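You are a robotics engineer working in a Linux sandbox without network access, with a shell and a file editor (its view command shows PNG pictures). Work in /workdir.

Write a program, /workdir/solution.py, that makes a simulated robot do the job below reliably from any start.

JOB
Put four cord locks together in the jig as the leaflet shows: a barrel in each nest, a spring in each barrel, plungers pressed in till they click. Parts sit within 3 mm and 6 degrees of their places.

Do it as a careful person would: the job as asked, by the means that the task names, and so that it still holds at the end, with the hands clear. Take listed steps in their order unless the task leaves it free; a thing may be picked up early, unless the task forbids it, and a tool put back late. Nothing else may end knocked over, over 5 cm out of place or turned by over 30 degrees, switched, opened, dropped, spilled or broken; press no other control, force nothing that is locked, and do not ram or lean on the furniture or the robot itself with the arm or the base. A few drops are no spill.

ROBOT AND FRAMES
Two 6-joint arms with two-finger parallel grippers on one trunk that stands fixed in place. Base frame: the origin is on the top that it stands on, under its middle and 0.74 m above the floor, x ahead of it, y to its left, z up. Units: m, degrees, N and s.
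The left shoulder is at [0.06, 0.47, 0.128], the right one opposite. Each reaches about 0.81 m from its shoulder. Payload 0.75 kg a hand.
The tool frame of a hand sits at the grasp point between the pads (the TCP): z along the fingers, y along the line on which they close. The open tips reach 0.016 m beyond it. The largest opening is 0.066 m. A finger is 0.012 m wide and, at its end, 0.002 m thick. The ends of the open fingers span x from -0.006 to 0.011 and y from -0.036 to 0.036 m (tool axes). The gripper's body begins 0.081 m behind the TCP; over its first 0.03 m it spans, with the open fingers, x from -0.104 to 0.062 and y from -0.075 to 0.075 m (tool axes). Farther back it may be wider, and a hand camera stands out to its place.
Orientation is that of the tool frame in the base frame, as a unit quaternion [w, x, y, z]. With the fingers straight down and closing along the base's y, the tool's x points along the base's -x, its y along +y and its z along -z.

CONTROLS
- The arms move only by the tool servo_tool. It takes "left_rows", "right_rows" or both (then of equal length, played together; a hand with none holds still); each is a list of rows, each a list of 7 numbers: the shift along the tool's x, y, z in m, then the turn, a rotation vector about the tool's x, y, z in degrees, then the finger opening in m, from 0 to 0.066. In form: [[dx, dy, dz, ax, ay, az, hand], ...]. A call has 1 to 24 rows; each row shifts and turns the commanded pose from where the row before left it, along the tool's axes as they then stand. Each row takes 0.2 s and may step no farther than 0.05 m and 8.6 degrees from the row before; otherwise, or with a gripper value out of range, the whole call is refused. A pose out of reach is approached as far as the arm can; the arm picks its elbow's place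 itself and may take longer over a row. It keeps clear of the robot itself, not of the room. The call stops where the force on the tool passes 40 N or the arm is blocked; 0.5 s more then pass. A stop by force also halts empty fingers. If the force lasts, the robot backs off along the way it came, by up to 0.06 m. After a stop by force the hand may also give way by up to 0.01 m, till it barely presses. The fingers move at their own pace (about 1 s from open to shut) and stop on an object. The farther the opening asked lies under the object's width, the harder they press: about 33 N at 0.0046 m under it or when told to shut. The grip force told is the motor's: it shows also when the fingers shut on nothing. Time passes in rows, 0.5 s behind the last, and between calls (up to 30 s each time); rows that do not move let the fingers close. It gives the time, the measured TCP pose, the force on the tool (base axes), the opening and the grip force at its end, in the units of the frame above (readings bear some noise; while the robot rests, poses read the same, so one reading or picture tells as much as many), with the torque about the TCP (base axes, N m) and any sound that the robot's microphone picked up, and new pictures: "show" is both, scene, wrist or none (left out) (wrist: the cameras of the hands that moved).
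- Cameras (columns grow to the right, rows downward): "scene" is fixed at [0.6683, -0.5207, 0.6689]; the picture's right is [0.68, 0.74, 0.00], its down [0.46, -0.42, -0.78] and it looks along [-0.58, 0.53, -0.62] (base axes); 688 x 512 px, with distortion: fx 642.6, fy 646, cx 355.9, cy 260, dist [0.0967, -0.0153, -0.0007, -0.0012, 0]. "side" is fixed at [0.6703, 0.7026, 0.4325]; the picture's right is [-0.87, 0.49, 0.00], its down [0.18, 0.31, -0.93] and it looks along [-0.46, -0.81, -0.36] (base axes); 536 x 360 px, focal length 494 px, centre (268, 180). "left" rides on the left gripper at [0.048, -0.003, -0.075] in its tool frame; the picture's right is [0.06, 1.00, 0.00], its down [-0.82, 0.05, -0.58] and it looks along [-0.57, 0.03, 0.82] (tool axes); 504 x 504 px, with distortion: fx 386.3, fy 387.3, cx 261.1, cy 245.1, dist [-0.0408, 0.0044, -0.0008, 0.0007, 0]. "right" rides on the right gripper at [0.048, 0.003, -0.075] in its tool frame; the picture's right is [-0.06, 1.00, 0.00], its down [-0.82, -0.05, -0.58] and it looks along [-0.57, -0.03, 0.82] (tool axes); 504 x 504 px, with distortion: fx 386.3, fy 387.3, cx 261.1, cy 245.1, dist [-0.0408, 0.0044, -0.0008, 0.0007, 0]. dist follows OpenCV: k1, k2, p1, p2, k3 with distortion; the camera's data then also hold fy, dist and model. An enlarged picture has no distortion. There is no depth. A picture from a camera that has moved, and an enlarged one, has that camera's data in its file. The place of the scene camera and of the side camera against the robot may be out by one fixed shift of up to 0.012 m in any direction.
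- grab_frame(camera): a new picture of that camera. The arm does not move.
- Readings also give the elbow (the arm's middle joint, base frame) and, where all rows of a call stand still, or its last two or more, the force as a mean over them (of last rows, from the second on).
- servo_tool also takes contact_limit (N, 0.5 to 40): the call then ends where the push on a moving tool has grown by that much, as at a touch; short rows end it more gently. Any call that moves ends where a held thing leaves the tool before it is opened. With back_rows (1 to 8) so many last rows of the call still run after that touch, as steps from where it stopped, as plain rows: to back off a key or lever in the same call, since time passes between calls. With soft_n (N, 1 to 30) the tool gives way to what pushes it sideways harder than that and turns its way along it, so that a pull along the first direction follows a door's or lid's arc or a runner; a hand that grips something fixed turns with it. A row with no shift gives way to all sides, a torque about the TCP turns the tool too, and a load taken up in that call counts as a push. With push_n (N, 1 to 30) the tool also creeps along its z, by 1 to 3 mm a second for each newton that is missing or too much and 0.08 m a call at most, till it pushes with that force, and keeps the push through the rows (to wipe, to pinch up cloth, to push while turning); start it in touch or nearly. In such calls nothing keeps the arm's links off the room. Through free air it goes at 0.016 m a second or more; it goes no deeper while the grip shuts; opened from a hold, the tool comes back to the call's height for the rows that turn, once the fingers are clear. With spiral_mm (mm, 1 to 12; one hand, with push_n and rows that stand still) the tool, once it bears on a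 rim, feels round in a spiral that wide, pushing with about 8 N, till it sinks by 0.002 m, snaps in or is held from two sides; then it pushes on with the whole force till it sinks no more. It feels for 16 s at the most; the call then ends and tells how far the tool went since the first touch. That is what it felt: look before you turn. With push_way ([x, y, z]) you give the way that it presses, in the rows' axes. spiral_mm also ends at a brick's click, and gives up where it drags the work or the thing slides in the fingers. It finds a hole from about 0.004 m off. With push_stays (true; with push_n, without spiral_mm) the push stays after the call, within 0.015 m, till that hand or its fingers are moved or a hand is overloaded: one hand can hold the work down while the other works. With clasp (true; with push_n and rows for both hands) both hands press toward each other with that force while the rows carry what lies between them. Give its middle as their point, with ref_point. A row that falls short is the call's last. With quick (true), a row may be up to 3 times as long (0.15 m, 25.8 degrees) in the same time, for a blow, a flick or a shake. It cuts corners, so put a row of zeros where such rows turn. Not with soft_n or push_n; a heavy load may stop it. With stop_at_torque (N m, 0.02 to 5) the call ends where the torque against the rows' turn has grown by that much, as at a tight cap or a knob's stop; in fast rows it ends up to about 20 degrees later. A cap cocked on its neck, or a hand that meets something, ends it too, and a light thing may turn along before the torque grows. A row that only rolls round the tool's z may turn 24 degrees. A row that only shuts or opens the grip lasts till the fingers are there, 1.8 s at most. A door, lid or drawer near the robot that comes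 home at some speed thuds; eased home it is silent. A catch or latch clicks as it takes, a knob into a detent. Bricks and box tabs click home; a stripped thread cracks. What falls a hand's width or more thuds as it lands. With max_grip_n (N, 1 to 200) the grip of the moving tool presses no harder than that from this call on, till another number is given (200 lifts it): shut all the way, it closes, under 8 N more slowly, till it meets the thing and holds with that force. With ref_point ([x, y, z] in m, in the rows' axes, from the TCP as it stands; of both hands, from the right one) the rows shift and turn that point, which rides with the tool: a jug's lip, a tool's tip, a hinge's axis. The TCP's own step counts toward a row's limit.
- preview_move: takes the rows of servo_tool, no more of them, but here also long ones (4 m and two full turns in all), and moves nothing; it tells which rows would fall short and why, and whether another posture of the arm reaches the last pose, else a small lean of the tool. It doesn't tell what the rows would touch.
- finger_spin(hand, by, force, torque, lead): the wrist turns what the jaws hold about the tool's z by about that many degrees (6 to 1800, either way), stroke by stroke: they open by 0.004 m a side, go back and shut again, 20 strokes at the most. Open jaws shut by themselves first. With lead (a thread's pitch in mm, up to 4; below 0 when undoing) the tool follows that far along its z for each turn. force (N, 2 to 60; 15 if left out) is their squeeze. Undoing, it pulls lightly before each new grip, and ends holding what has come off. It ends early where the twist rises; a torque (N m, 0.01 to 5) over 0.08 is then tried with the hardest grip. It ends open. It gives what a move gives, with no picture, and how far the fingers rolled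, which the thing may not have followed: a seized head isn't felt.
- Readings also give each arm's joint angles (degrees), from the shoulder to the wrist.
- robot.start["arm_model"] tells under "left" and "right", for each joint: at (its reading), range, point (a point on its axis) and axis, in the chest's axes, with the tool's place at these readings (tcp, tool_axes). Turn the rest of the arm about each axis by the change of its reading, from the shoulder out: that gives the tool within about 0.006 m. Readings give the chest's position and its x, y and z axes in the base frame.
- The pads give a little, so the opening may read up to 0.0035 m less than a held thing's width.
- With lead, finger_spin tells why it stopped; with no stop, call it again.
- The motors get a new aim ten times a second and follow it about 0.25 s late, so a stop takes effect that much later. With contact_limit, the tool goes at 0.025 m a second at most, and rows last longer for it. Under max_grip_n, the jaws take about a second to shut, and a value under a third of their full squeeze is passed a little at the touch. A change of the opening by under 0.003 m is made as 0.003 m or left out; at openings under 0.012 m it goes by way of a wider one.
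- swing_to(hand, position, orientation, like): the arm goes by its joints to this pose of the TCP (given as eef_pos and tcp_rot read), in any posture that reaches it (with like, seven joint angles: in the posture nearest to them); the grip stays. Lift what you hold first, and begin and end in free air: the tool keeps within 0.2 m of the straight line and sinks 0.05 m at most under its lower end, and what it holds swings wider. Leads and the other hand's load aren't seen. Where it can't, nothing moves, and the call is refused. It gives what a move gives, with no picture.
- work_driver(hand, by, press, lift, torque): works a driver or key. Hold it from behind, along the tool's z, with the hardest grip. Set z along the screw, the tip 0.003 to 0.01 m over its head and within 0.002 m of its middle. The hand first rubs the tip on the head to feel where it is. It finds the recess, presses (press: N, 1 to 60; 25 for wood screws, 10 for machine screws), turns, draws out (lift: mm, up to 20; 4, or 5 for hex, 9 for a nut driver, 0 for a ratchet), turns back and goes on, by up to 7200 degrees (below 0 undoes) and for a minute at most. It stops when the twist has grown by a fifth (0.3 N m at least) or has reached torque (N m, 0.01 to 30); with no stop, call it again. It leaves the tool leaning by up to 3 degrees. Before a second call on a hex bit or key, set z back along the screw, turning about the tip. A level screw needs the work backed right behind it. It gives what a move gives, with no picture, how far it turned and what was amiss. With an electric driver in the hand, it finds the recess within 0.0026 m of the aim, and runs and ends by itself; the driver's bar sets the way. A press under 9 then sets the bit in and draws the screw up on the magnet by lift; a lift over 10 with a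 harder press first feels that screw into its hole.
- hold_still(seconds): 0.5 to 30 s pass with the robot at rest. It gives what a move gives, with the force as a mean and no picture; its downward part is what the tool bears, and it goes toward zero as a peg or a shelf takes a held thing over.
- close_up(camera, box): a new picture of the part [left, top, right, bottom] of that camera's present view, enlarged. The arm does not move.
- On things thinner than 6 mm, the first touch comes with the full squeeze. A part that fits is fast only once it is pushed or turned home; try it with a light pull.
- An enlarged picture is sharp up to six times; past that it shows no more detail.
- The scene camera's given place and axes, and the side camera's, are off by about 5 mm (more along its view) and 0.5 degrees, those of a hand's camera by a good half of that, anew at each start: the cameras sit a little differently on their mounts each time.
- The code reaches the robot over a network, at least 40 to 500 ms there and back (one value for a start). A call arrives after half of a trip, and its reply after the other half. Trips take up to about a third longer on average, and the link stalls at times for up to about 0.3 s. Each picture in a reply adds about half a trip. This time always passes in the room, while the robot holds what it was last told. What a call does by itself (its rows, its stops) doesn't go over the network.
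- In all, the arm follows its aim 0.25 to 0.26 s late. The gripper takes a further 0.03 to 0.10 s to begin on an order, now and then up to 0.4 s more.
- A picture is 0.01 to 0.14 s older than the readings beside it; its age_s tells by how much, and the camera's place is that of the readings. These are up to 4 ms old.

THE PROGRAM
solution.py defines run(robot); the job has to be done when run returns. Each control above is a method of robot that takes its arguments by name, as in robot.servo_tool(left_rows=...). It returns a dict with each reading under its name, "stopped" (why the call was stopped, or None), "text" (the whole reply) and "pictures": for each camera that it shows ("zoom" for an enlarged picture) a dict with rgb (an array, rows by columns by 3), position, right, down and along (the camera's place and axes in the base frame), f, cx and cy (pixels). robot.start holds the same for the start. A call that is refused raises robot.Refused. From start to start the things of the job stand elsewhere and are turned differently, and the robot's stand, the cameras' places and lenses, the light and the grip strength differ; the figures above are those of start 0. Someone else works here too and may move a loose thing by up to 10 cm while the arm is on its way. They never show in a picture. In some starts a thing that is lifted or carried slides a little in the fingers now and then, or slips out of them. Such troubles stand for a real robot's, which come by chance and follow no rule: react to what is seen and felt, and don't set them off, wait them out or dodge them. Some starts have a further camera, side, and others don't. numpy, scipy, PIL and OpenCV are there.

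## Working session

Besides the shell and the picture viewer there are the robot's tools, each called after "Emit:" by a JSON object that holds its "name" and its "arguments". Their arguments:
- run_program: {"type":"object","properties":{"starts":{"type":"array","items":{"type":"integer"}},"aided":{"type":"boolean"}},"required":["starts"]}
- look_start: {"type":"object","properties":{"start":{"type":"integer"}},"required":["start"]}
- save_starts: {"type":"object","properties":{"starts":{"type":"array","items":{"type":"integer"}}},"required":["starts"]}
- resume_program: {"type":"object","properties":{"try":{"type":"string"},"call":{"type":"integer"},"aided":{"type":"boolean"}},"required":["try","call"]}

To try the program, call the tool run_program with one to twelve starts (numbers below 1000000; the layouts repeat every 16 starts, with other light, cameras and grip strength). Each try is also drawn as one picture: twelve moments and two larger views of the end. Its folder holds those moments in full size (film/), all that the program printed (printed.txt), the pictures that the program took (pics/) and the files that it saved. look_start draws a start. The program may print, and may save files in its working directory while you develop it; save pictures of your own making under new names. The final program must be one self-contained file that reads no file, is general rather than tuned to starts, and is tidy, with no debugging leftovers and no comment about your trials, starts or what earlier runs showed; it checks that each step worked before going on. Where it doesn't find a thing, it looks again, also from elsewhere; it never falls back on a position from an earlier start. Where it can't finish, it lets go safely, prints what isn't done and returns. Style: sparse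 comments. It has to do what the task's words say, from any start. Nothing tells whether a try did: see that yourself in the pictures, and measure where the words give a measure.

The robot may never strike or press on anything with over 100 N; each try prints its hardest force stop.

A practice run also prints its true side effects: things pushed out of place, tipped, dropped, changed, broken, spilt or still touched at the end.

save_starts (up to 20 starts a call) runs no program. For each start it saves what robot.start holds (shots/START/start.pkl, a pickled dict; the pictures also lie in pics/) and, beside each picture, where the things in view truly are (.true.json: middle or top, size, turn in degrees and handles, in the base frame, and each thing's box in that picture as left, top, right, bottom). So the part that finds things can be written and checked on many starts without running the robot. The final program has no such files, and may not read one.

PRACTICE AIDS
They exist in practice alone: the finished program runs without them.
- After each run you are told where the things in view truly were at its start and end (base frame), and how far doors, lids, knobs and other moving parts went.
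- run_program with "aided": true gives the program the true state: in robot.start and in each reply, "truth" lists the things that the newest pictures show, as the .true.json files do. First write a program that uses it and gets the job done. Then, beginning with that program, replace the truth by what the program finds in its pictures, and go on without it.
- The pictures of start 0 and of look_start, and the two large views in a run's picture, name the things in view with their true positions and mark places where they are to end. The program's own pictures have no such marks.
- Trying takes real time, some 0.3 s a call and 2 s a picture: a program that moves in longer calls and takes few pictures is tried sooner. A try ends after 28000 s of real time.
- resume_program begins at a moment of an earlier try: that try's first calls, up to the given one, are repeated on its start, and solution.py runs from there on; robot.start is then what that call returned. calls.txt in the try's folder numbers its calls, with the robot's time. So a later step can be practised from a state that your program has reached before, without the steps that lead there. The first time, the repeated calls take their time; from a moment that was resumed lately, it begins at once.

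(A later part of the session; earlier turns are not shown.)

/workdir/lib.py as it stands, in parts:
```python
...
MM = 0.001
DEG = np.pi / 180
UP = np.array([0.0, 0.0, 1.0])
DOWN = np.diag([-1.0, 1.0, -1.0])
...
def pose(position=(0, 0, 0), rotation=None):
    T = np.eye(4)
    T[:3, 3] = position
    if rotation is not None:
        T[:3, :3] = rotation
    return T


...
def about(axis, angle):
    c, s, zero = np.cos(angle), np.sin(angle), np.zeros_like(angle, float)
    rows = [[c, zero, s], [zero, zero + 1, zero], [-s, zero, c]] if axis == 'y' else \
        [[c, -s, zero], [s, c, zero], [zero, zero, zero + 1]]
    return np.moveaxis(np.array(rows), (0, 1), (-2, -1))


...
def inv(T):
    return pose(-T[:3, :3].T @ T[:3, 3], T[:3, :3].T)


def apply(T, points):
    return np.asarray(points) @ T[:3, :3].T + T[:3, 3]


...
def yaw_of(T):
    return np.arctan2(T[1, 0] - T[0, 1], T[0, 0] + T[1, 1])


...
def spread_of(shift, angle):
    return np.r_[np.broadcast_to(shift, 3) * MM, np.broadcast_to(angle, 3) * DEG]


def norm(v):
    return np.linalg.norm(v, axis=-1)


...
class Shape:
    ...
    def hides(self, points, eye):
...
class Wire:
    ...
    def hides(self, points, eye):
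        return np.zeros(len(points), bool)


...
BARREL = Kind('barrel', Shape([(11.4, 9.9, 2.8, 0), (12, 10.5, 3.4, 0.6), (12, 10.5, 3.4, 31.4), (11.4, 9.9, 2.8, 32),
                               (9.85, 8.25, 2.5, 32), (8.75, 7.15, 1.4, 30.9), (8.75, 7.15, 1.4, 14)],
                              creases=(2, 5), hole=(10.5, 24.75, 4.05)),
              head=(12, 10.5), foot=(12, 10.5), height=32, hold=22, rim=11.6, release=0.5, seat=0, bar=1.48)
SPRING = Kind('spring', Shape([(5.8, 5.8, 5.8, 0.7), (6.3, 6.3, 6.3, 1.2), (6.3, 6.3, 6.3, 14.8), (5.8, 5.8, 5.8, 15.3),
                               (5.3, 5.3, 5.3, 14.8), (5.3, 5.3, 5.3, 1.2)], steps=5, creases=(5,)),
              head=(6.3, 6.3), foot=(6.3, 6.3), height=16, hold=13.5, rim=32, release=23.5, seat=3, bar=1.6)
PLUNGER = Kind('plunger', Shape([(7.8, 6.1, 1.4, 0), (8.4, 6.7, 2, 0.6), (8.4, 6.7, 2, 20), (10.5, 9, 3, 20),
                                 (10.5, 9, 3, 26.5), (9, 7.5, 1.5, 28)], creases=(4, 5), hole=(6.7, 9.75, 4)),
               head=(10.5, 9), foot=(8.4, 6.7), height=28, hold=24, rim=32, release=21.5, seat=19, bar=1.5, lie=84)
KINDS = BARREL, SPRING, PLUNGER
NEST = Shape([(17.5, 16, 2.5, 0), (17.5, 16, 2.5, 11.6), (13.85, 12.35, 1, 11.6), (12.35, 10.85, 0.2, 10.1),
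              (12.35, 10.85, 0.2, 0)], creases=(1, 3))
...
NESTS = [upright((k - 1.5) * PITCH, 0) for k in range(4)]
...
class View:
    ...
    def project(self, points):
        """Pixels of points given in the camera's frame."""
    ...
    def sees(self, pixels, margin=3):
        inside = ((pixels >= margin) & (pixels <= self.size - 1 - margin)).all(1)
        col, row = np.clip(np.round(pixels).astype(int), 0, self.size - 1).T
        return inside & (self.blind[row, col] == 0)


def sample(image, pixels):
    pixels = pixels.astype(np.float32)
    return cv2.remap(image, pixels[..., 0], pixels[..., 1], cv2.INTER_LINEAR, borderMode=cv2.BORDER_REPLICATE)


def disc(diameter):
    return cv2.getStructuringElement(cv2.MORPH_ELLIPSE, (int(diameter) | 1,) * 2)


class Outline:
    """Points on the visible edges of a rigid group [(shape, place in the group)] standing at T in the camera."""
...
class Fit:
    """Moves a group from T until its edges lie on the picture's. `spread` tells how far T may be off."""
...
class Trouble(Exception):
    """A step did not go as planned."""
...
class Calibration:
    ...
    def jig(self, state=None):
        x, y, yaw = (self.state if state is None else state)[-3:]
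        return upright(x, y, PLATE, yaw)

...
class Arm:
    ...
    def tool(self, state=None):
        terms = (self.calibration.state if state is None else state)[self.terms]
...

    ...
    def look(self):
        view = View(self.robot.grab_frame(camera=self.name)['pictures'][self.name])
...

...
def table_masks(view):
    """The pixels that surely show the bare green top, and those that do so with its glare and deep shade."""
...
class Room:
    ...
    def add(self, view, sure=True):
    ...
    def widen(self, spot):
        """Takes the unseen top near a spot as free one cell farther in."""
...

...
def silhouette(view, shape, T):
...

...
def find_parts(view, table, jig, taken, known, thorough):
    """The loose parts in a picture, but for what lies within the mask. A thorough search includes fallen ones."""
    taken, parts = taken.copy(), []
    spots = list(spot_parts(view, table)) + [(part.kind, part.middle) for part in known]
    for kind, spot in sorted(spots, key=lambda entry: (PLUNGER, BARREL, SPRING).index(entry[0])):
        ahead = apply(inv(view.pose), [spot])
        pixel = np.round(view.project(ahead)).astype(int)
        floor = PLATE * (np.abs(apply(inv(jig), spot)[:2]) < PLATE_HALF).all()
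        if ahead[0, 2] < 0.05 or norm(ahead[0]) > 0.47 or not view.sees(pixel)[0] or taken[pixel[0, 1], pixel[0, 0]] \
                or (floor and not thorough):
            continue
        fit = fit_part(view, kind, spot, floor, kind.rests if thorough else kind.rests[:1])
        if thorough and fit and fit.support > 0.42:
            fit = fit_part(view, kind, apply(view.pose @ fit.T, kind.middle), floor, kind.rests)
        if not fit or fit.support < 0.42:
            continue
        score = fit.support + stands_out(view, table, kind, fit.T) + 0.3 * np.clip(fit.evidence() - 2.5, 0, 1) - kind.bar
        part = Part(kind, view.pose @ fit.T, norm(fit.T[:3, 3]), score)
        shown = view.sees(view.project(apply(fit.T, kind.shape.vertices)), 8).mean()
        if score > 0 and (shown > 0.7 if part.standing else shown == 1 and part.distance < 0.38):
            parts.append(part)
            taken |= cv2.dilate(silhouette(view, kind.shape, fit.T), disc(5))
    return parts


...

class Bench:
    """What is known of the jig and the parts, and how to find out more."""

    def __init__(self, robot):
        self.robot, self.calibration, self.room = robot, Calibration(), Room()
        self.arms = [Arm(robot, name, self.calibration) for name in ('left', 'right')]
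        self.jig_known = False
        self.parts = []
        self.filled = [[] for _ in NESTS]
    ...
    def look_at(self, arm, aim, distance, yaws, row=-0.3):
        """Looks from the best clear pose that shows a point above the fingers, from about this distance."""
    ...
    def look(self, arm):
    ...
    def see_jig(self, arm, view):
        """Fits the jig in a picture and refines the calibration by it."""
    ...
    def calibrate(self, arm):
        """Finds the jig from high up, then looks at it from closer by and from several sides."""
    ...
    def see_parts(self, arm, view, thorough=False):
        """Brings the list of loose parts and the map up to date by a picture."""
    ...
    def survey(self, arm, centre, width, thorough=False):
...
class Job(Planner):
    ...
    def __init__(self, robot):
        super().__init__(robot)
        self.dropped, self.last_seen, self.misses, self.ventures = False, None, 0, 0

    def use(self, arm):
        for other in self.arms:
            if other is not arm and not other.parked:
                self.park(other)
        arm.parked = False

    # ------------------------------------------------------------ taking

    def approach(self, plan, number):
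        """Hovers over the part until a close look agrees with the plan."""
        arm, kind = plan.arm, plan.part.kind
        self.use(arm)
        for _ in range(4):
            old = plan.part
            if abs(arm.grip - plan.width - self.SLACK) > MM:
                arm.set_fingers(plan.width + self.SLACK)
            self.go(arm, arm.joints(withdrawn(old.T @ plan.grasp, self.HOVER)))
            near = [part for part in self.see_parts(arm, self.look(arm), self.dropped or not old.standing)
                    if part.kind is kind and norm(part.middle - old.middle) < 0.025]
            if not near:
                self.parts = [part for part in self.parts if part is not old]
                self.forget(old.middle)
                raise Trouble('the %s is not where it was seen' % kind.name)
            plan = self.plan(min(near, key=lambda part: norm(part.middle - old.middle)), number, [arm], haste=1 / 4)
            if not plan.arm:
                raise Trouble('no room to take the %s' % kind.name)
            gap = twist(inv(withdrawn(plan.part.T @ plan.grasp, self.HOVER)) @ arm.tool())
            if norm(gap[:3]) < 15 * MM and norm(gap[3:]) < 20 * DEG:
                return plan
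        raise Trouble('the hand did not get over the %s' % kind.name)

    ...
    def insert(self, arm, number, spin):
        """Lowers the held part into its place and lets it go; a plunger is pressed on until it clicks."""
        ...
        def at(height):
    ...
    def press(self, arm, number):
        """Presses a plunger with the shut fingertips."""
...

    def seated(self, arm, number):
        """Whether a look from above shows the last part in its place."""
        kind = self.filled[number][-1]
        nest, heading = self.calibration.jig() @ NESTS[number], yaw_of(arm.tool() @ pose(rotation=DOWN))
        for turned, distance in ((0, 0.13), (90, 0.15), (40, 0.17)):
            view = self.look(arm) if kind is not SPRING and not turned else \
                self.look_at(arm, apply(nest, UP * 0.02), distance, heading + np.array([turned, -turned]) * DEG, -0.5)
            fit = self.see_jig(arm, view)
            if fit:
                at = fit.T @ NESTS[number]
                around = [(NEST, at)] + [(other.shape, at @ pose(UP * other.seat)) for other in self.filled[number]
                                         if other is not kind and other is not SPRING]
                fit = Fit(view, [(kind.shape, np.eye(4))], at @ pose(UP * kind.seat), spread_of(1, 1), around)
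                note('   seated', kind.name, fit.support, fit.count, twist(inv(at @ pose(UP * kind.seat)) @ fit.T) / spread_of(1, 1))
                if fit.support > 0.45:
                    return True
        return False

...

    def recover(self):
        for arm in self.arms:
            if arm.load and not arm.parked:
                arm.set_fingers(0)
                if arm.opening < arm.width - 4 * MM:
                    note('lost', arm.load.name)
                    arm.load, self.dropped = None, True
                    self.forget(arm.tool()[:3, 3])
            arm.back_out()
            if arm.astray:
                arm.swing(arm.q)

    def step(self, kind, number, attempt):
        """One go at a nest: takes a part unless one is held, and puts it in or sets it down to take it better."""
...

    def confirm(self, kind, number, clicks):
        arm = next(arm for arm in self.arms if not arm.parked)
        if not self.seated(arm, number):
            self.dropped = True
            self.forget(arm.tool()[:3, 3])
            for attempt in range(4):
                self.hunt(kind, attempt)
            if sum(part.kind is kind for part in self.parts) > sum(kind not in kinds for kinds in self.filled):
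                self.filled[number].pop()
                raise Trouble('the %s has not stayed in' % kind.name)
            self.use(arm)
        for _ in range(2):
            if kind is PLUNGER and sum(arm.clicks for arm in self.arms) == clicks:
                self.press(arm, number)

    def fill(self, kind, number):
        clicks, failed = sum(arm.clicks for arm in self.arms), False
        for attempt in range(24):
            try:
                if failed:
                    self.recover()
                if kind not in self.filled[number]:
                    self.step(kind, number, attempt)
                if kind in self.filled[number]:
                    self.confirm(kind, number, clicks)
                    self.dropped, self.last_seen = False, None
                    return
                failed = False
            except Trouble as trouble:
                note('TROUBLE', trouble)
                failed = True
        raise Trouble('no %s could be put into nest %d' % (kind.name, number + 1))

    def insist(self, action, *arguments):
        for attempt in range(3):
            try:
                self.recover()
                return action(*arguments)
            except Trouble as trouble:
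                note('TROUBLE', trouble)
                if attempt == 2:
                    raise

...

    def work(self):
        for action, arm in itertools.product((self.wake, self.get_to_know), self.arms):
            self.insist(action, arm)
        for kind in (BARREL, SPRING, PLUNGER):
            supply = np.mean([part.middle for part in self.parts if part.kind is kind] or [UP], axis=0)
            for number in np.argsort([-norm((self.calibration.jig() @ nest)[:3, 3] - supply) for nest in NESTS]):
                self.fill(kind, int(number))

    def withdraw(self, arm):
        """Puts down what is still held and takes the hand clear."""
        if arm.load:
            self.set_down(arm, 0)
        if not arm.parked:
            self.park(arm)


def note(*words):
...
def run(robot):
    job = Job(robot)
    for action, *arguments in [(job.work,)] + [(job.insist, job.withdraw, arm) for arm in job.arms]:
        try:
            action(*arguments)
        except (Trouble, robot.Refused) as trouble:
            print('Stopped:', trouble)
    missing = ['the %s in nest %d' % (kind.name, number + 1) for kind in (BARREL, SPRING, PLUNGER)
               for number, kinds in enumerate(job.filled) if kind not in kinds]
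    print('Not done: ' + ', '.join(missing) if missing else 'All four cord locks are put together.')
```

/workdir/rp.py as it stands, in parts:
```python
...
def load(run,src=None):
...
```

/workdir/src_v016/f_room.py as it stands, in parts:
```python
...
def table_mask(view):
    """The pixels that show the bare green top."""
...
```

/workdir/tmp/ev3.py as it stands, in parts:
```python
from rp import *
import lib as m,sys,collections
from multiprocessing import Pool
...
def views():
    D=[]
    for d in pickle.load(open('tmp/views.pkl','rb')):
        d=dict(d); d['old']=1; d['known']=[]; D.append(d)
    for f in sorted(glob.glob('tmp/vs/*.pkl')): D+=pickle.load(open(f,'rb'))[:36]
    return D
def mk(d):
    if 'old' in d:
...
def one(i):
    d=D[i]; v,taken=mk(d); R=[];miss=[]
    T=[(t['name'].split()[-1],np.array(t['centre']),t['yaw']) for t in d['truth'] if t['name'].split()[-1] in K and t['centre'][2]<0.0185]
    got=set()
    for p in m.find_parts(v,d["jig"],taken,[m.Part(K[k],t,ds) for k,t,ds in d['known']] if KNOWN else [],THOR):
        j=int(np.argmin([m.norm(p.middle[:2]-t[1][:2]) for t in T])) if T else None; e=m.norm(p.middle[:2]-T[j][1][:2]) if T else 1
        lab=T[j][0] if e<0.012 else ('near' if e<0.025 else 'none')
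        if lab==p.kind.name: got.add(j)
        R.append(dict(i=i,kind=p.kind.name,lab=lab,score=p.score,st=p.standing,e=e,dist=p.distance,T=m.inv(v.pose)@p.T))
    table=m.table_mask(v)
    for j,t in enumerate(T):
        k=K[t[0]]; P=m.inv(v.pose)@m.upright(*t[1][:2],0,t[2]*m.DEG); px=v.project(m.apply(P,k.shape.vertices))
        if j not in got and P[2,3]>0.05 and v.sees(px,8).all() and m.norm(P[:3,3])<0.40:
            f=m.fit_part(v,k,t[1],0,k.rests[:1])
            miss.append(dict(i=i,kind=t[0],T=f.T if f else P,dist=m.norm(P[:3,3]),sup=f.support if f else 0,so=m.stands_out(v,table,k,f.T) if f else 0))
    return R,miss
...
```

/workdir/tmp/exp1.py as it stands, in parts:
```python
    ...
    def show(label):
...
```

View /workdir/tmp/o.png

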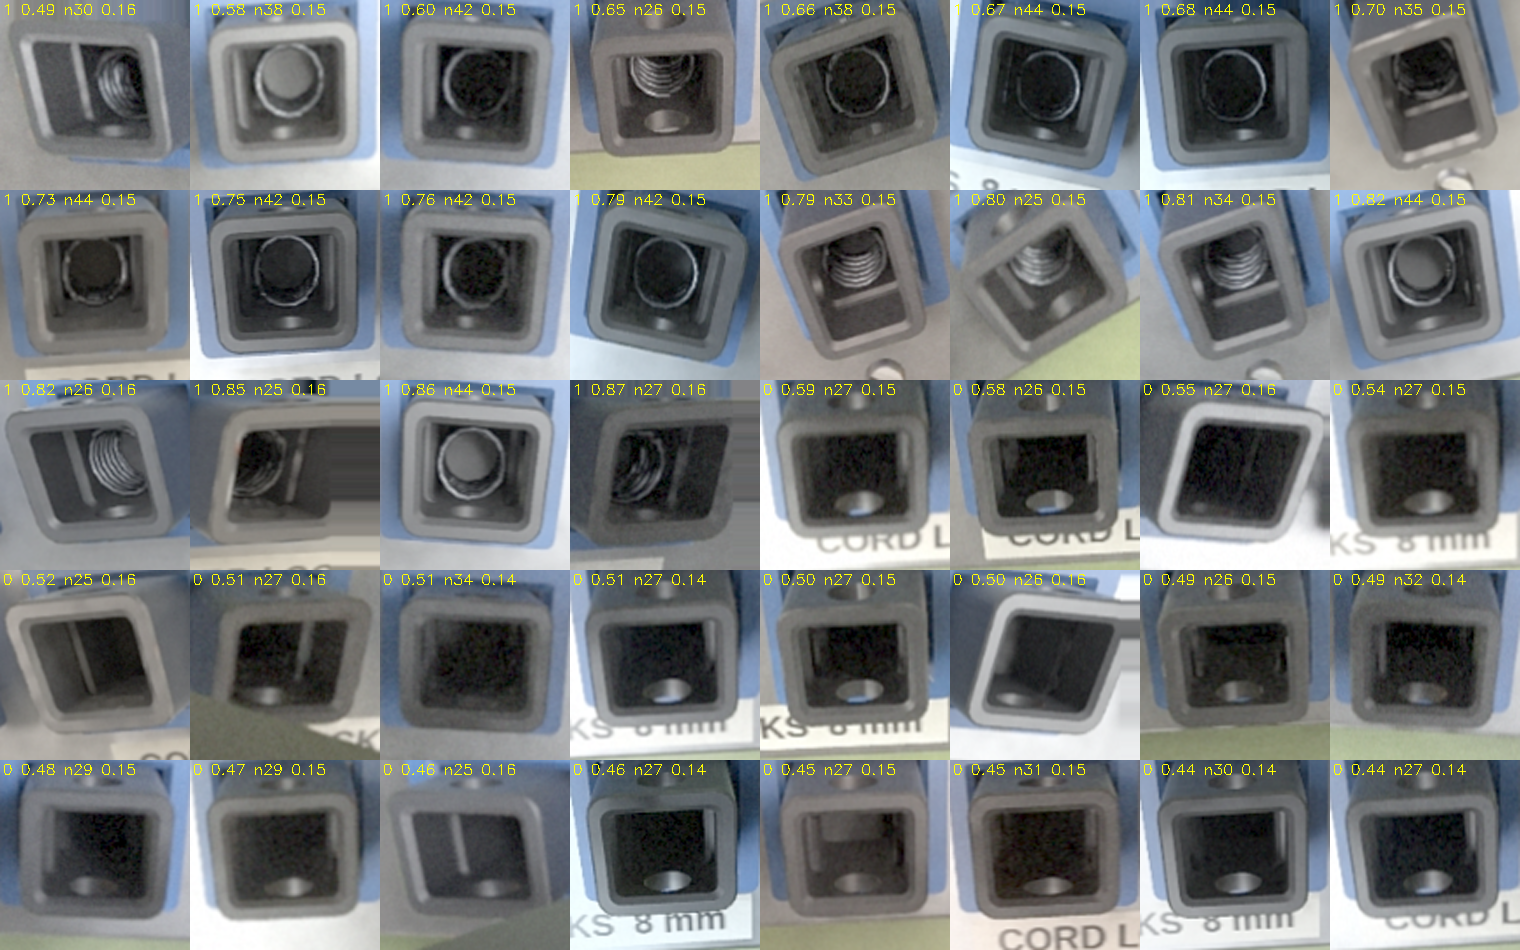

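```bash
cd /workdir && cat > tmp/pres3.py <<'E'
from rp import *
import lib as m, itertools
from lib import *
sys.path.insert(0,'tmp'); import pres
R=pickle.load(open('tmp/pres.pkl','rb')); S={}
for f in glob.glob('tmp/vs2/*.pkl'):
    for d in pickle.load(open(f,'rb'))[1]: S[d['run'],d['n']]=d
def glint(view,nest,pc=50,w=1.1):
    ring=about('z',np.arange(40)*9*DEG)[:,:,0]
    centre=UP*(SPRING.seat+SPRING.height-0.7*MM)
    pts=centre+ring*5.8*MM
    open_=~BARREL.shape.hides(pts,inv(nest)[:3,3])&view.sees(view.project(apply(nest,pts)))
    if open_.sum()<16: return None,open_.sum()
    best=0
    for dx,dy in itertools.product(np.arange(-2,2.1,0.33),repeat=2):
        a,b,c=(sample(view.tone,view.project(apply(nest,centre+(ring[open_]*r+(dx,dy,0))*MM))[None])[0].mean(1) for r in (5.8-w,5.8,5.8+w))
        best=max(best,np.percentile(b-np.maximum(a,c),pc))
    return best,open_.sum()
for pc,w in ((50,1.1),(35,1.1),(50,0.9)):
    out=[]
    for r in R:
        if r[0]!='spring': continue
        d=S[r[5],r[6]]; v=pres.mk(d); g,n=glint(v,d['T']@NESTS[r[7]],pc,w)
        if g is not None: out.append((r[1],g,n,r[8]=='seated' and n>=34))
    out=np.array(out,float)
    print(pc,w)
    for p in (1,0):
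        for lo,hi in ((16,26),(26,34),(34,41)):
            s=out[(out[:,0]==p)&(out[:,2]>=lo)&(out[:,2]<hi),1]
            if len(s): print(' ',p,lo,len(s),np.percentile(s,[0,5,25,50,75,95,100]).round(3).tolist())
out=[]
for r in R:
    if r[0]!='plunger' or r[3]<60: continue
    d=S[r[5],r[6]]; v=pres.mk(d); at=d['T']@NESTS[r[7]]
    o=Outline(v,[(PLUNGER.shape,np.eye(4))],at@pose(UP*PLUNGER.seat)); 
    body=(cv2.erode(silhouette(v,PLUNGER.shape,at@pose(UP*PLUNGER.seat)),disc(5))>0)&(v.blind==0)
    out.append((r[1],((v.tone[...,0]-v.tone[...,2])[body]>0.25).mean()))
out=np.array(out,float)
for p in (1,0): print(p,np.percentile(out[out[:,0]==p,1],[0,5,25,50,75,95,100]))
E
OMP_NUM_THREADS=1 ./py tmp/pres3.py
```

```text
50 1.1
  1 16 23 [0.04, 0.053, 0.128, 0.172, 0.232, 0.275, 0.297]
  1 26 23 [0.0, 0.0, 0.051, 0.09, 0.165, 0.227, 0.328]
  1 34 25 [0.0, 0.02, 0.16, 0.365, 0.518, 0.687, 0.749]
  0 16 46 [0.0, 0.0, 0.0, 0.0, 0.009, 0.028, 0.062]
  0 26 27 [0.0, 0.0, 0.0, 0.0, 0.0, 0.0, 0.009]
  0 34 3 [0.0, 0.0, 0.0, 0.0, 0.0, 0.0, 0.0]
35 1.1
  1 16 23 [0.0, 0.0, 0.013, 0.089, 0.141, 0.172, 0.183]
  1 26 23 [0.0, 0.0, 0.0, 0.0, 0.004, 0.104, 0.124]
  1 34 25 [0.0, 0.0, 0.001, 0.125, 0.241, 0.515, 0.616]
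  0 16 46 [0.0, 0.0, 0.0, 0.0, 0.0, 0.0, 0.026]
  0 26 27 [0.0, 0.0, 0.0, 0.0, 0.0, 0.0, 0.0]
  0 34 3 [0.0, 0.0, 0.0, 0.0, 0.0, 0.0, 0.0]
50 0.9
  1 16 23 [0.074, 0.084, 0.12, 0.171, 0.204, 0.263, 0.294]
  1 26 23 [0.0, 0.0, 0.051, 0.093, 0.155, 0.268, 0.281]
  1 34 25 [0.0, 0.057, 0.212, 0.388, 0.535, 0.633, 0.699]
  0 16 46 [0.0, 0.0, 0.0, 0.0, 0.011, 0.021, 0.037]
  0 26 27 [0.0, 0.0, 0.0, 0.0, 0.0, 0.005, 0.009]
  0 34 3 [0.0, 0.0, 0.0, 0.0, 0.0, 0.0, 0.0]
1 [0.42 0.45 0.86 0.92 0.95 1.   1.  ]
0 [0.   0.   0.   0.   0.   0.18 0.22]
```

```bash
cd /workdir && cat > tmp/pres4.py <<'E'
from rp import *
import lib as m, itertools
from lib import *
sys.path.insert(0,'tmp'); import pres
R=pickle.load(open('tmp/pres.pkl','rb')); S={}
for f in glob.glob('tmp/vs2/*.pkl'):
    for d in pickle.load(open(f,'rb'))[1]: S[d['run'],d['n']]=d
def glint(view,nest,rad,zz):
    ring=about('z',np.arange(40)*9*DEG)[:,:,0]
    centre=UP*(SPRING.seat+SPRING.height-zz*MM)
    pts=centre+ring*rad*MM
    open_=~BARREL.shape.hides(pts,inv(nest)[:3,3])&view.sees(view.project(apply(nest,pts)))
    if open_.sum()<16: return None,open_.sum()
    out=[]
    for dx,dy in itertools.product(np.arange(-2,2.1,0.33),repeat=2):
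        a,b,c=(sample(view.tone,view.project(apply(nest,centre+(ring[open_]*r+(dx,dy,0))*MM))[None])[0].mean(1) for r in (rad-0.9,rad,rad+0.9))
        x=b-np.maximum(a,c); y=b-(a+c)/2
        out.append((np.median(x),np.percentile(x,65),np.clip(x,0,0.15).mean()/0.15,np.median(y),np.clip(y,-0.1,0.15).mean()/0.15))
    return np.max(out,0),open_.sum()
for rad,zz in ((5.8,0.7),(5.8,1.5),(5.5,0.7),(6.1,0.7)):
    out=[]
    for r in R:
        if r[0]!='spring': continue
        d=S[r[5],r[6]]; v=pres.mk(d); g,n=glint(v,d['T']@NESTS[r[7]],rad,zz)
        if g is not None: out.append((r[1],n,*g))
    out=np.array(out,float); print(rad,zz)
    for j in range(2,7): print('  ',j,np.percentile(out[out[:,0]==1,j],[0,5,10,25,50]).round(3).tolist(),np.percentile(out[out[:,0]==0,j],[50,90,95,100]).round(3).tolist())
E
OMP_NUM_THREADS=1 ./py tmp/pres4.py
```

```text
5.8 0.7
   2 [-0.041, 0.007, 0.054, 0.098, 0.171] [-0.007, 0.016, 0.019, 0.037]
   3 [0.012, 0.123, 0.148, 0.213, 0.303] [0.016, 0.062, 0.071, 0.117]
   4 [0.258, 0.408, 0.456, 0.525, 0.603] [0.188, 0.312, 0.363, 0.434]
   5 [0.071, 0.184, 0.211, 0.249, 0.33] [0.041, 0.077, 0.11, 0.15]
   6 [0.332, 0.557, 0.586, 0.682, 0.811] [0.302, 0.402, 0.466, 0.564]
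5.8 1.5
   2 [-0.046, -0.002, 0.058, 0.115, 0.184] [-0.004, 0.013, 0.02, 0.032]
   3 [0.036, 0.111, 0.181, 0.235, 0.31] [0.016, 0.036, 0.043, 0.083]
   4 [0.257, 0.401, 0.474, 0.562, 0.645] [0.152, 0.249, 0.279, 0.399]
   5 [0.134, 0.171, 0.219, 0.272, 0.354] [0.035, 0.057, 0.063, 0.074]
   6 [0.444, 0.538, 0.62, 0.693, 0.827] [0.253, 0.335, 0.35, 0.43]
5.5 0.7
   2 [-0.033, 0.021, 0.053, 0.129, 0.203] [-0.008, 0.011, 0.016, 0.021]
   3 [0.022, 0.112, 0.173, 0.227, 0.315] [0.016, 0.035, 0.044, 0.077]
   4 [0.254, 0.405, 0.463, 0.552, 0.678] [0.155, 0.266, 0.305, 0.369]
   5 [0.178, 0.207, 0.228, 0.288, 0.375] [0.039, 0.057, 0.064, 0.137]
   6 [0.535, 0.61, 0.67, 0.784, 0.847] [0.257, 0.357, 0.408, 0.49]
6.1 0.7
   2 [-0.058, -0.003, 0.008, 0.069, 0.119] [-0.003, 0.019, 0.033, 0.061]
   3 [0.049, 0.125, 0.148, 0.209, 0.295] [0.025, 0.075, 0.093, 0.131]
   4 [0.311, 0.41, 0.442, 0.5, 0.522] [0.225, 0.363, 0.385, 0.476]
   5 [0.112, 0.15, 0.179, 0.226, 0.263] [0.051, 0.145, 0.202, 0.269]
   6 [0.301, 0.358, 0.391, 0.475, 0.607] [0.323, 0.491, 0.528, 0.6]
```

```bash
cd /workdir && python3 - <<'E'
p='src/h_job.py'; s=open(p).read()
s=s.replace('''class Bench:''','''def shows(view, nest, kind):
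    """Whether a picture shows a part seated in the nest, whose pose is given in the camera's frame."""
    if kind is SPRING:
        # Deep in the barrel its top turn shows as a bright ring.
        ring, top = about('z', np.arange(40) * 9 * DEG)[:, :, 0] * MM, UP * (kind.seat + kind.height - 1.3 * MM)
        turn_ = top + 5.6 * ring
        ring = ring[~BARREL.shape.hides(turn_, inv(nest)[:3, 3]) & view.sees(view.project(apply(nest, turn_)))]
        if len(ring) < 16:
            return False
        centres = top + np.array([(x, y, 0) for x in range(-6, 7) for y in range(-6, 7)]) * MM / 3
        inner, wire, outer = (sample(view.tone, view.project(apply(nest, (centres[:, None] + radius * ring).reshape(-1, 3)))
                                     .reshape(len(centres), -1, 2)).mean(2) for radius in (4.7, 5.6, 6.5))
        note('   ring', len(ring), float(np.median(wire - (inner + outer) / 2, axis=1).max()))
        return np.median(wire - (inner + outer) / 2, axis=1).max() > 0.115
    around = [(NEST, nest)] + [(BARREL.shape, nest)] * (kind is PLUNGER)
    fit = Fit(view, [(kind.shape, np.eye(4))], nest @ pose(UP * kind.seat), spread_of(1, 1), around)
    note('   seated', kind.name, fit.support, fit.count)
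    if kind is BARREL or fit.count < 60:
        return fit.count >= 60 and fit.support > 0.52
    red, _, blue = view.tone[(cv2.erode(silhouette(view, kind.shape, fit.T), disc(5)) > 0) & (view.blind == 0)].T
    return fit.support > 0.45 and np.mean(red - blue > 0.25) > 0.33


class Bench:''').replace('turn_','coil')
open(p,'w').write(s)

p='src/g_parts.py'; s=open(p).read()
s=s.replace("(PLUNGER, BARREL, SPRING).index(entry[0])","(PLUNGER, BARREL, SPRING).index(entry[0])")
open(p,'w').write(s)

p='src/i_work.py'; s=open(p).read()
a=s.index("    def seated(self, arm, number):"); b=s.index("    def recover(self):")
s=s[:a]+'''    def seated(self, number, kind):
        """Whether a look from above shows a part in its place."""
        arm = self.busy()
        nest, heading = self.calibration.jig() @ NESTS[number], yaw_of(arm.tool() @ pose(rotation=DOWN))
        for turned, distance in ((0, 0.13), (90, 0.15), (self.random.uniform(20, 160), 0.17), (0, 0.15)):
            view = self.look(arm) if kind is not SPRING and distance < 0.15 else \\
                self.look_at(arm, apply(nest, UP * 0.02), distance, heading + np.array([turned, -turned]) * DEG, -0.5)
            fit = self.see_jig(arm, view)
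            if fit and shows(view, fit.T @ NESTS[number], kind):
                return True
        return False

    def confirm(self, number):
        """Strikes off what the nest does not show."""
        kinds = self.filled[number]
        while kinds and not self.seated(number, kinds[-1]):
            note('GONE', kinds[-1].name, number)
            kinds.pop()
            self.clicked.discard(number)
            self.dropped = True
            self.forget((self.calibration.jig() @ NESTS[number])[:3, 3])

    # ------------------------------------------------------------ the whole

    def forget(self, spot):
        """A part is missed here, so the table round it needs another look."""
        self.last_seen = spot[:2]
        self.room.looks[norm(self.room.cells[..., :2] - spot[:2]) < 0.25] = 0

    def hunt(self, kind, attempt):
        """Looks anew at the parts that cannot be got at, and for others, first round the spot where one went missing."""
        known = [part for part in self.parts if part.kind is kind]
        for part in self.parts:
            part.distance, part.score = part.distance + 0.03, part.score - 0.1
        for part in known:
            arm = self.use(self.arms[int(part.middle[1] < 0)])
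            view = self.look_at(arm, part.middle, 0.26, self.random.uniform(0, 2 * np.pi, 3))
            self.see_parts(arm, view, self.dropped or not part.standing)
            if part.sightings > 2 and attempt > 1 and self.ventures < 7:
                self.room.widen(part.middle)
                self.ventures += 1
        if len(known) >= sum(kind not in kinds for kinds in self.filled) and attempt % 4 < 3:
            return
        if self.last_seen is not None and attempt % 4 < 3:
            places = [(self.arms[int(self.last_seen[1] < 0)], self.last_seen, 0.1 + 0.03 * attempt)]
        else:
            places = [(arm, (0.13, 0.2 * arm.side), 0.24 + 0.05 * (attempt % 4))
                      for arm in sorted(self.arms, key=lambda arm: arm.parked)]
        for (arm, centre, width), _ in itertools.product(places, range(3)):
            self.room.looks *= 0.92
            self.survey(self.use(arm), centre, width, self.dropped or attempt > 2)
            if sum(part.kind is kind for part in self.parts) > len(known):
                return

'''+s[b:]
a=s.index("    def confirm(self, kind, number, clicks):"); b=s.index("    def insist(self")
s=s[:a]+'''    def fill(self, kind, number):
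        kinds, clicks, failed = self.filled[number], self.clicks(), False
        for attempt in range(20):
            try:
                if failed:
                    self.recover()
                # A part that got away may have fallen into its place.
                if kind not in kinds and not self.busy().load and (failed and self.dropped or attempt % 6 == 5):
                    kinds += [kind] * self.seated(number, kind)
                failed = False
                if kind not in kinds:
                    self.step(kind, number, attempt)
                if kind in kinds:
                    for _ in range(2):
                        if kind is PLUNGER and self.clicks() == clicks:
                            self.press(self.busy(), number)
                    if kind is PLUNGER and self.clicks() > clicks:
                        self.clicked.add(number)
                    self.dropped, self.last_seen = False, None
                    return self.confirm(number)
            except Trouble as trouble:
                note('TROUBLE', trouble)
                failed = True
        raise Trouble('no %s could be put into nest %d' % (kind.name, number + 1))

'''+s[b:]
a=s.index("    def work(self):"); b=s.index("    def withdraw(self")
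s=s[:a]+'''    def missing(self):
        return [(kind, number) for kind in KINDS for number, kinds in enumerate(self.filled) if kind not in kinds]

    def work(self):
        for action, arm in itertools.product((self.wake, self.get_to_know), self.arms):
            self.insist(action, arm)
        for _ in range(20):
            kind = self.missing()[0][0]
            supply = np.mean([part.middle for part in self.parts if part.kind is kind] or [UP], axis=0)
            self.fill(kind, max((number for other, number in self.missing() if other is kind),
                                key=lambda number: norm((self.calibration.jig() @ NESTS[number])[:3, 3] - supply)))
            for number in [] if self.missing() else range(len(NESTS)):
                self.insist(self.confirm, number)
            if not self.missing():
                return
        raise Trouble('the parts do not stay in')

'''+s[b:]
s=s.replace('''        self.dropped, self.last_seen, self.misses, self.ventures = False, None, 0, 0
''','''        self.dropped, self.last_seen, self.misses, self.ventures, self.clicked = False, None, 0, 0, set()
''')
s=s.replace('''        arm.parked = False

''','''        arm.parked = False
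        return arm

    def busy(self):
        return self.use(min(self.arms, key=lambda arm: arm.parked))

    def clicks(self):
        return sum(arm.clicks for arm in self.arms)

''')
s=s.replace('''        self.use(arm)
        self.calibrate(arm)
''','''        self.calibrate(self.use(arm))
''')
a=s.index("    missing = ['the %s in nest")
s=s[:a]+'''    missing = ['the %s in nest %d' % (kind.name, number + 1) for kind, number in job.missing()]
    missing += ['the click in nest %d' % (number + 1) for number, kinds in enumerate(job.filled)
                if PLUNGER in kinds and number not in job.clicked]
    print('Not done: ' + ', '.join(missing) if missing else 'All four cord locks are put together.')
'''
open(p,'w').write(s)
E
./build.sh; sed -n '/def step(/,/def insist/p' src/i_work.py
cat > tmp/pres5.py <<'E'
from rp import *
import lib as m, collections
sys.path.insert(0,'tmp'); import pres
m.note=lambda *a:None
R=pickle.load(open('tmp/pres.pkl','rb')); S={}
for f in glob.glob('tmp/vs2/*.pkl'):
    for d in pickle.load(open(f,'rb'))[1]: S[d['run'],d['n']]=d
c=collections.Counter()
for r in R:
    d=S[r[5],r[6]]; x=m.shows(pres.mk(d),d['T']@m.NESTS[r[7]],pres.K[r[0]]); c[r[0],r[1],bool(x),r[3]>=(25 if r[0]=='spring' else 60)]+=1
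for k in sorted(c): print(k,c[k])
E
OMP_NUM_THREADS=1 ./py tmp/pres5.py
```

```text
1643 lib.py
    def step(self, kind, number, attempt):
        """One go at a nest: takes a part unless one is held, and puts it in or sets it down to take it better."""
        if not any(arm.load for arm in self.arms):
            plans = [self.plan(part, number, self.arms) for part in self.parts if part.kind is kind]
            note('fill', kind.name, number, np.array([plan.cost for plan in plans]))
            plan = min(plans + [Plan(np.inf)], key=lambda plan: plan.cost)
            if not plan.arm:
                return self.hunt(kind, attempt)
            self.pick(self.approach(plan, number))
        arm = next(arm for arm in self.arms if arm.load)
        spins, costs = self.to_nest(arm, kind, inv(arm.hold)[None], arm.width, number)
        self.misses += 1
        if self.misses > 3 or costs.min() > self.DETOUR + 1 + attempt:
            return self.set_down(arm, number)
        self.insert(arm, number, spins[costs.argmin()])

    def fill(self, kind, number):
        kinds, clicks, failed = self.filled[number], self.clicks(), False
        for attempt in range(20):
            try:
                if failed:
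                    self.recover()
                # A part that got away may have fallen into its place.
                if kind not in kinds and not self.busy().load and (failed and self.dropped or attempt % 6 == 5):
                    kinds += [kind] * self.seated(number, kind)
                failed = False
                if kind not in kinds:
                    self.step(kind, number, attempt)
                if kind in kinds:
                    for _ in range(2):
                        if kind is PLUNGER and self.clicks() == clicks:
                            self.press(self.busy(), number)
                    if kind is PLUNGER and self.clicks() > clicks:
                        self.clicked.add(number)
                    self.dropped, self.last_seen = False, None
                    return self.confirm(number)
            except Trouble as trouble:
                note('TROUBLE', trouble)
                failed = True
        raise Trouble('no %s could be put into nest %d' % (kind.name, number + 1))

    def insist(self, action, *arguments):
('barrel', False, False, False) 82
('barrel', False, False, True) 178
('barrel', True, False, False) 65
('barrel', True, True, True) 91
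('plunger', False, False, False) 61
('plunger', False, False, True) 76
('plunger', True, False, False) 31
('plunger', True, True, True) 76
('spring', False, False, False) 121
('spring', False, False, True) 35
('spring', True, False, False) 67
('spring', True, True, False) 27
('spring', True, True, True) 43
```

```bash
cd /workdir; python3 - <<'E'
p='tmp/ev3.py'; s=open(p).read()
s=s.replace("    return D\ndef mk","    for f in sorted(glob.glob('tmp/vs2/*.pkl')): D+=pickle.load(open(f,'rb'))[0]\n    return D\ndef mk")
s=s.replace('''    for p in m.find_parts(v,d["jig"]''','''    table=m.table_masks(v)[int(os.environ.get('MASK',1))]
    for p in m.find_parts(v,table,d["jig"]''').replace("    table=m.table_mask(v)\n","").replace("import lib as m,sys","import lib as m,os,sys")
open(p,'w').write(s)
E
OMP_NUM_THREADS=1 MASK=0 timeout 280 ./py tmp/ev3.py 1 0; OMP_NUM_THREADS=1 MASK=1 timeout 280 ./py tmp/ev3.py 1 0
```

```text
251.6523416042328 795 missed Counter({'spring': 54, 'barrel': 31, 'plunger': 9})
[(('barrel', 'barrel', True), 478), (('barrel', 'near', True), 14), (('barrel', 'none', True), 1), (('plunger', 'near', True), 4), (('plunger', 'plunger', True), 535), (('spring', 'barrel', True), 1), (('spring', 'near', True), 24), (('spring', 'spring', True), 631)]
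246.94335508346558 795 missed Counter({'spring': 32, 'barrel': 14, 'plunger': 7})
[(('barrel', 'barrel', True), 509), (('barrel', 'near', True), 14), (('barrel', 'none', True), 1), (('plunger', 'near', True), 4), (('plunger', 'plunger', True), 538), (('spring', 'barrel', True), 2), (('spring', 'near', True), 24), (('spring', 'spring', True), 658)]
```

View /workdir/tmp/o.png

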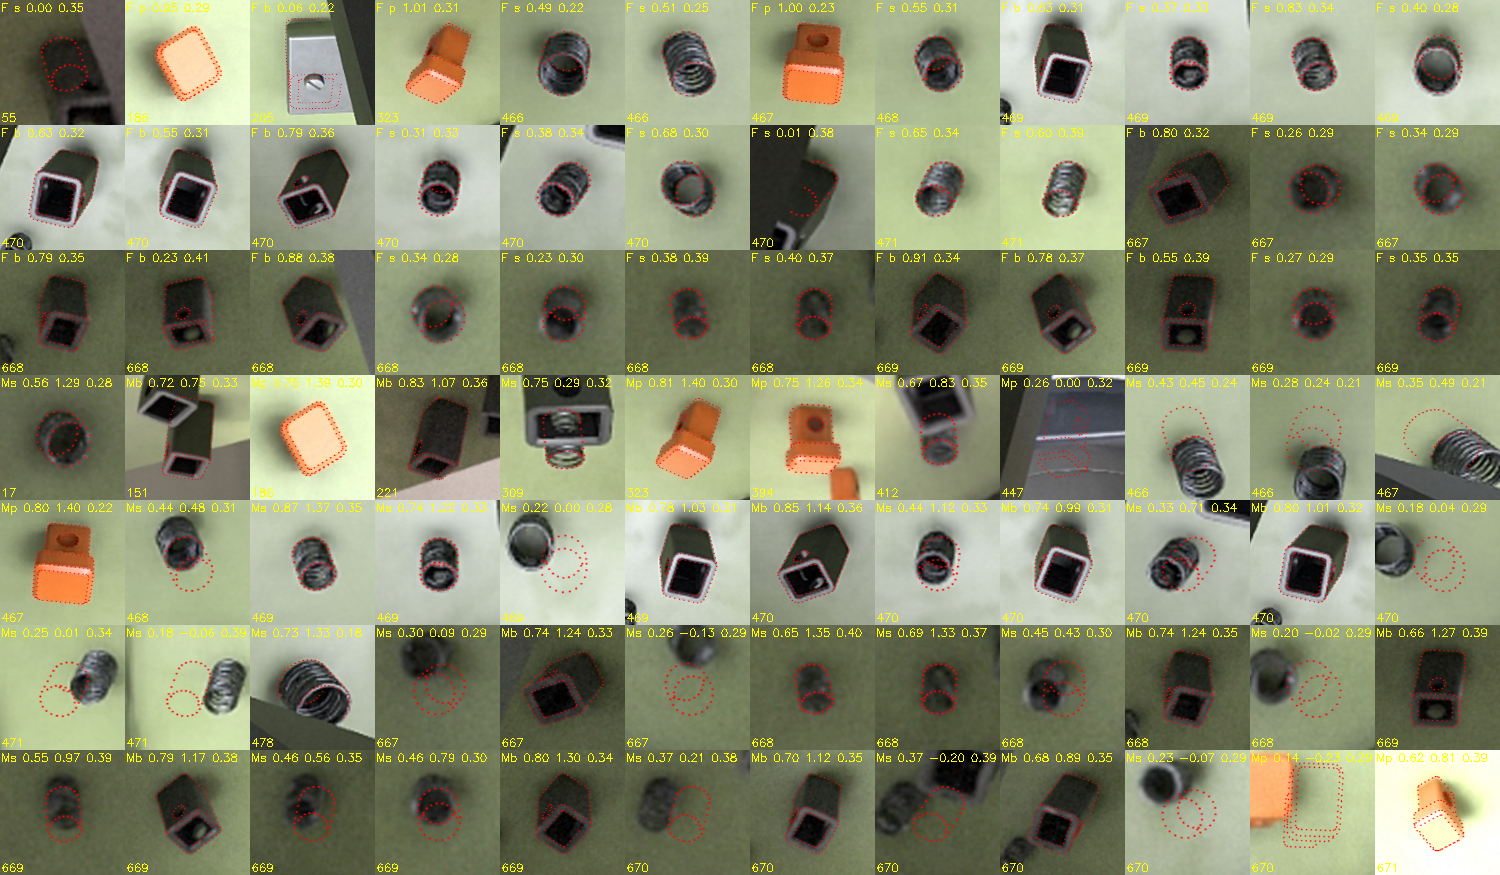

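```bash
cd /workdir && cat > tmp/ev5.py <<'E'
from rp import *
import lib as m
sys.path.insert(0,'tmp'); import ev3
R,M=pickle.load(open('tmp/ev3.pkl','rb')); D=ev3.views()
import itertools
for run,g in itertools.groupby(range(len(D)),key=lambda i:D[i].get('run')):
    g=list(g)
    if not str(run).startswith('016') and not 466 in g: continue
    print(run,'jig',D[g[0]]['jig'][:2,3]*1000,D[g[-1]]['jig'][:2,3]*1000,[ (D[i]['n'],int(1000*np.median([x['e'] for x in R if x['i']==i]))) for i in g if any(x['i']==i for x in R)][:16])
E
./py tmp/ev5.py
```

```text
014_start4 jig [141.47  43.29] [129.11  39.76] [(19, 16), (22, 19), (27, 10), (30, 12), (33, 13), (38, 17), (51, 3), (54, 4), (57, 2), (60, 1), (63, 0), (66, 2), (74, 6), (114, 6), (153, 8), (193, 7)]
016_start10 jig [118.14   6.53] [121.99  11.98] [(30, 8), (33, 7), (36, 7), (39, 7), (66, 2), (69, 2), (74, 2), (79, 3), (83, 5), (120, 5), (160, 3), (196, 4), (232, 2), (275, 3), (316, 3), (335, 4)]
016_start12 jig [130.07  44.02] [123.82  40.5 ] [(28, 4), (31, 8), (34, 7), (37, 5), (66, 1), (69, 0), (72, 2), (75, 2), (87, 1), (125, 1), (134, 1), (144, 1), (147, 0), (150, 1), (161, 1), (170, 1)]
016_start13 jig [119.19   8.39] [120.98  10.64] [(28, 7), (31, 7), (34, 7), (37, 5), (62, 1), (65, 2), (68, 1), (71, 2), (75, 4), (114, 2), (153, 2), (193, 1), (231, 3), (272, 2), (315, 2), (353, 2)]
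016_start15 jig [130.31   9.29] [130.08   8.42] [(30, 5), (33, 4), (36, 4), (39, 4), (66, 0), (71, 2), (74, 2), (77, 1), (87, 2), (130, 2), (170, 2), (210, 1), (249, 0), (299, 1), (338, 1), (380, 1)]
016_start18 jig [132.42  41.2 ] [123.25  40.46] [(33, 7), (36, 7), (41, 7), (44, 6), (71, 1), (74, 0), (77, 0), (80, 0), (90, 6), (131, 3), (170, 3), (208, 4), (260, 4), (299, 2), (338, 2), (383, 2)]
016_start20 jig [138.26  42.83] [127.7   39.66] [(31, 12), (34, 13), (37, 13), (40, 14), (67, 1), (70, 0), (73, 2), (76, 1), (88, 6), (91, 6), (129, 6), (166, 7), (202, 6), (240, 4), (249, 1), (258, 4)]
016_start3 jig [122.07  10.47] [118.85   9.24] [(28, 6), (31, 7), (34, 6), (37, 6), (66, 4), (69, 4), (72, 2), (75, 5), (79, 5), (116, 6), (154, 5), (194, 5), (231, 6), (274, 6), (317, 6), (357, 5)]
016_start30 jig [122.2    6.91] [124.2   10.01] [(30, 4), (33, 4), (36, 4), (39, 4), (66, 2), (69, 2), (72, 3), (77, 3), (81, 2), (121, 3), (165, 5), (204, 3), (241, 1), (285, 3), (338, 5), (377, 2)]
016_start6 jig [129.94  12.04] [123.64  10.27] [(28, 3), (31, 3), (34, 3), (37, 3), (64, 2), (67, 2), (70, 2), (73, 2), (77, 4), (114, 0), (149, 1), (186, 2), (230, 2), (282, 4), (292, 0), (302, 1)]
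016_start7 jig [121.67   7.29] [124.12   9.9 ] [(30, 5), (33, 7), (38, 9), (41, 9), (68, 3), (71, 3), (74, 2), (77, 2), (83, 0), (122, 2), (162, 0), (202, 0), (239, 1), (281, 1), (337, 0), (375, 0)]
```

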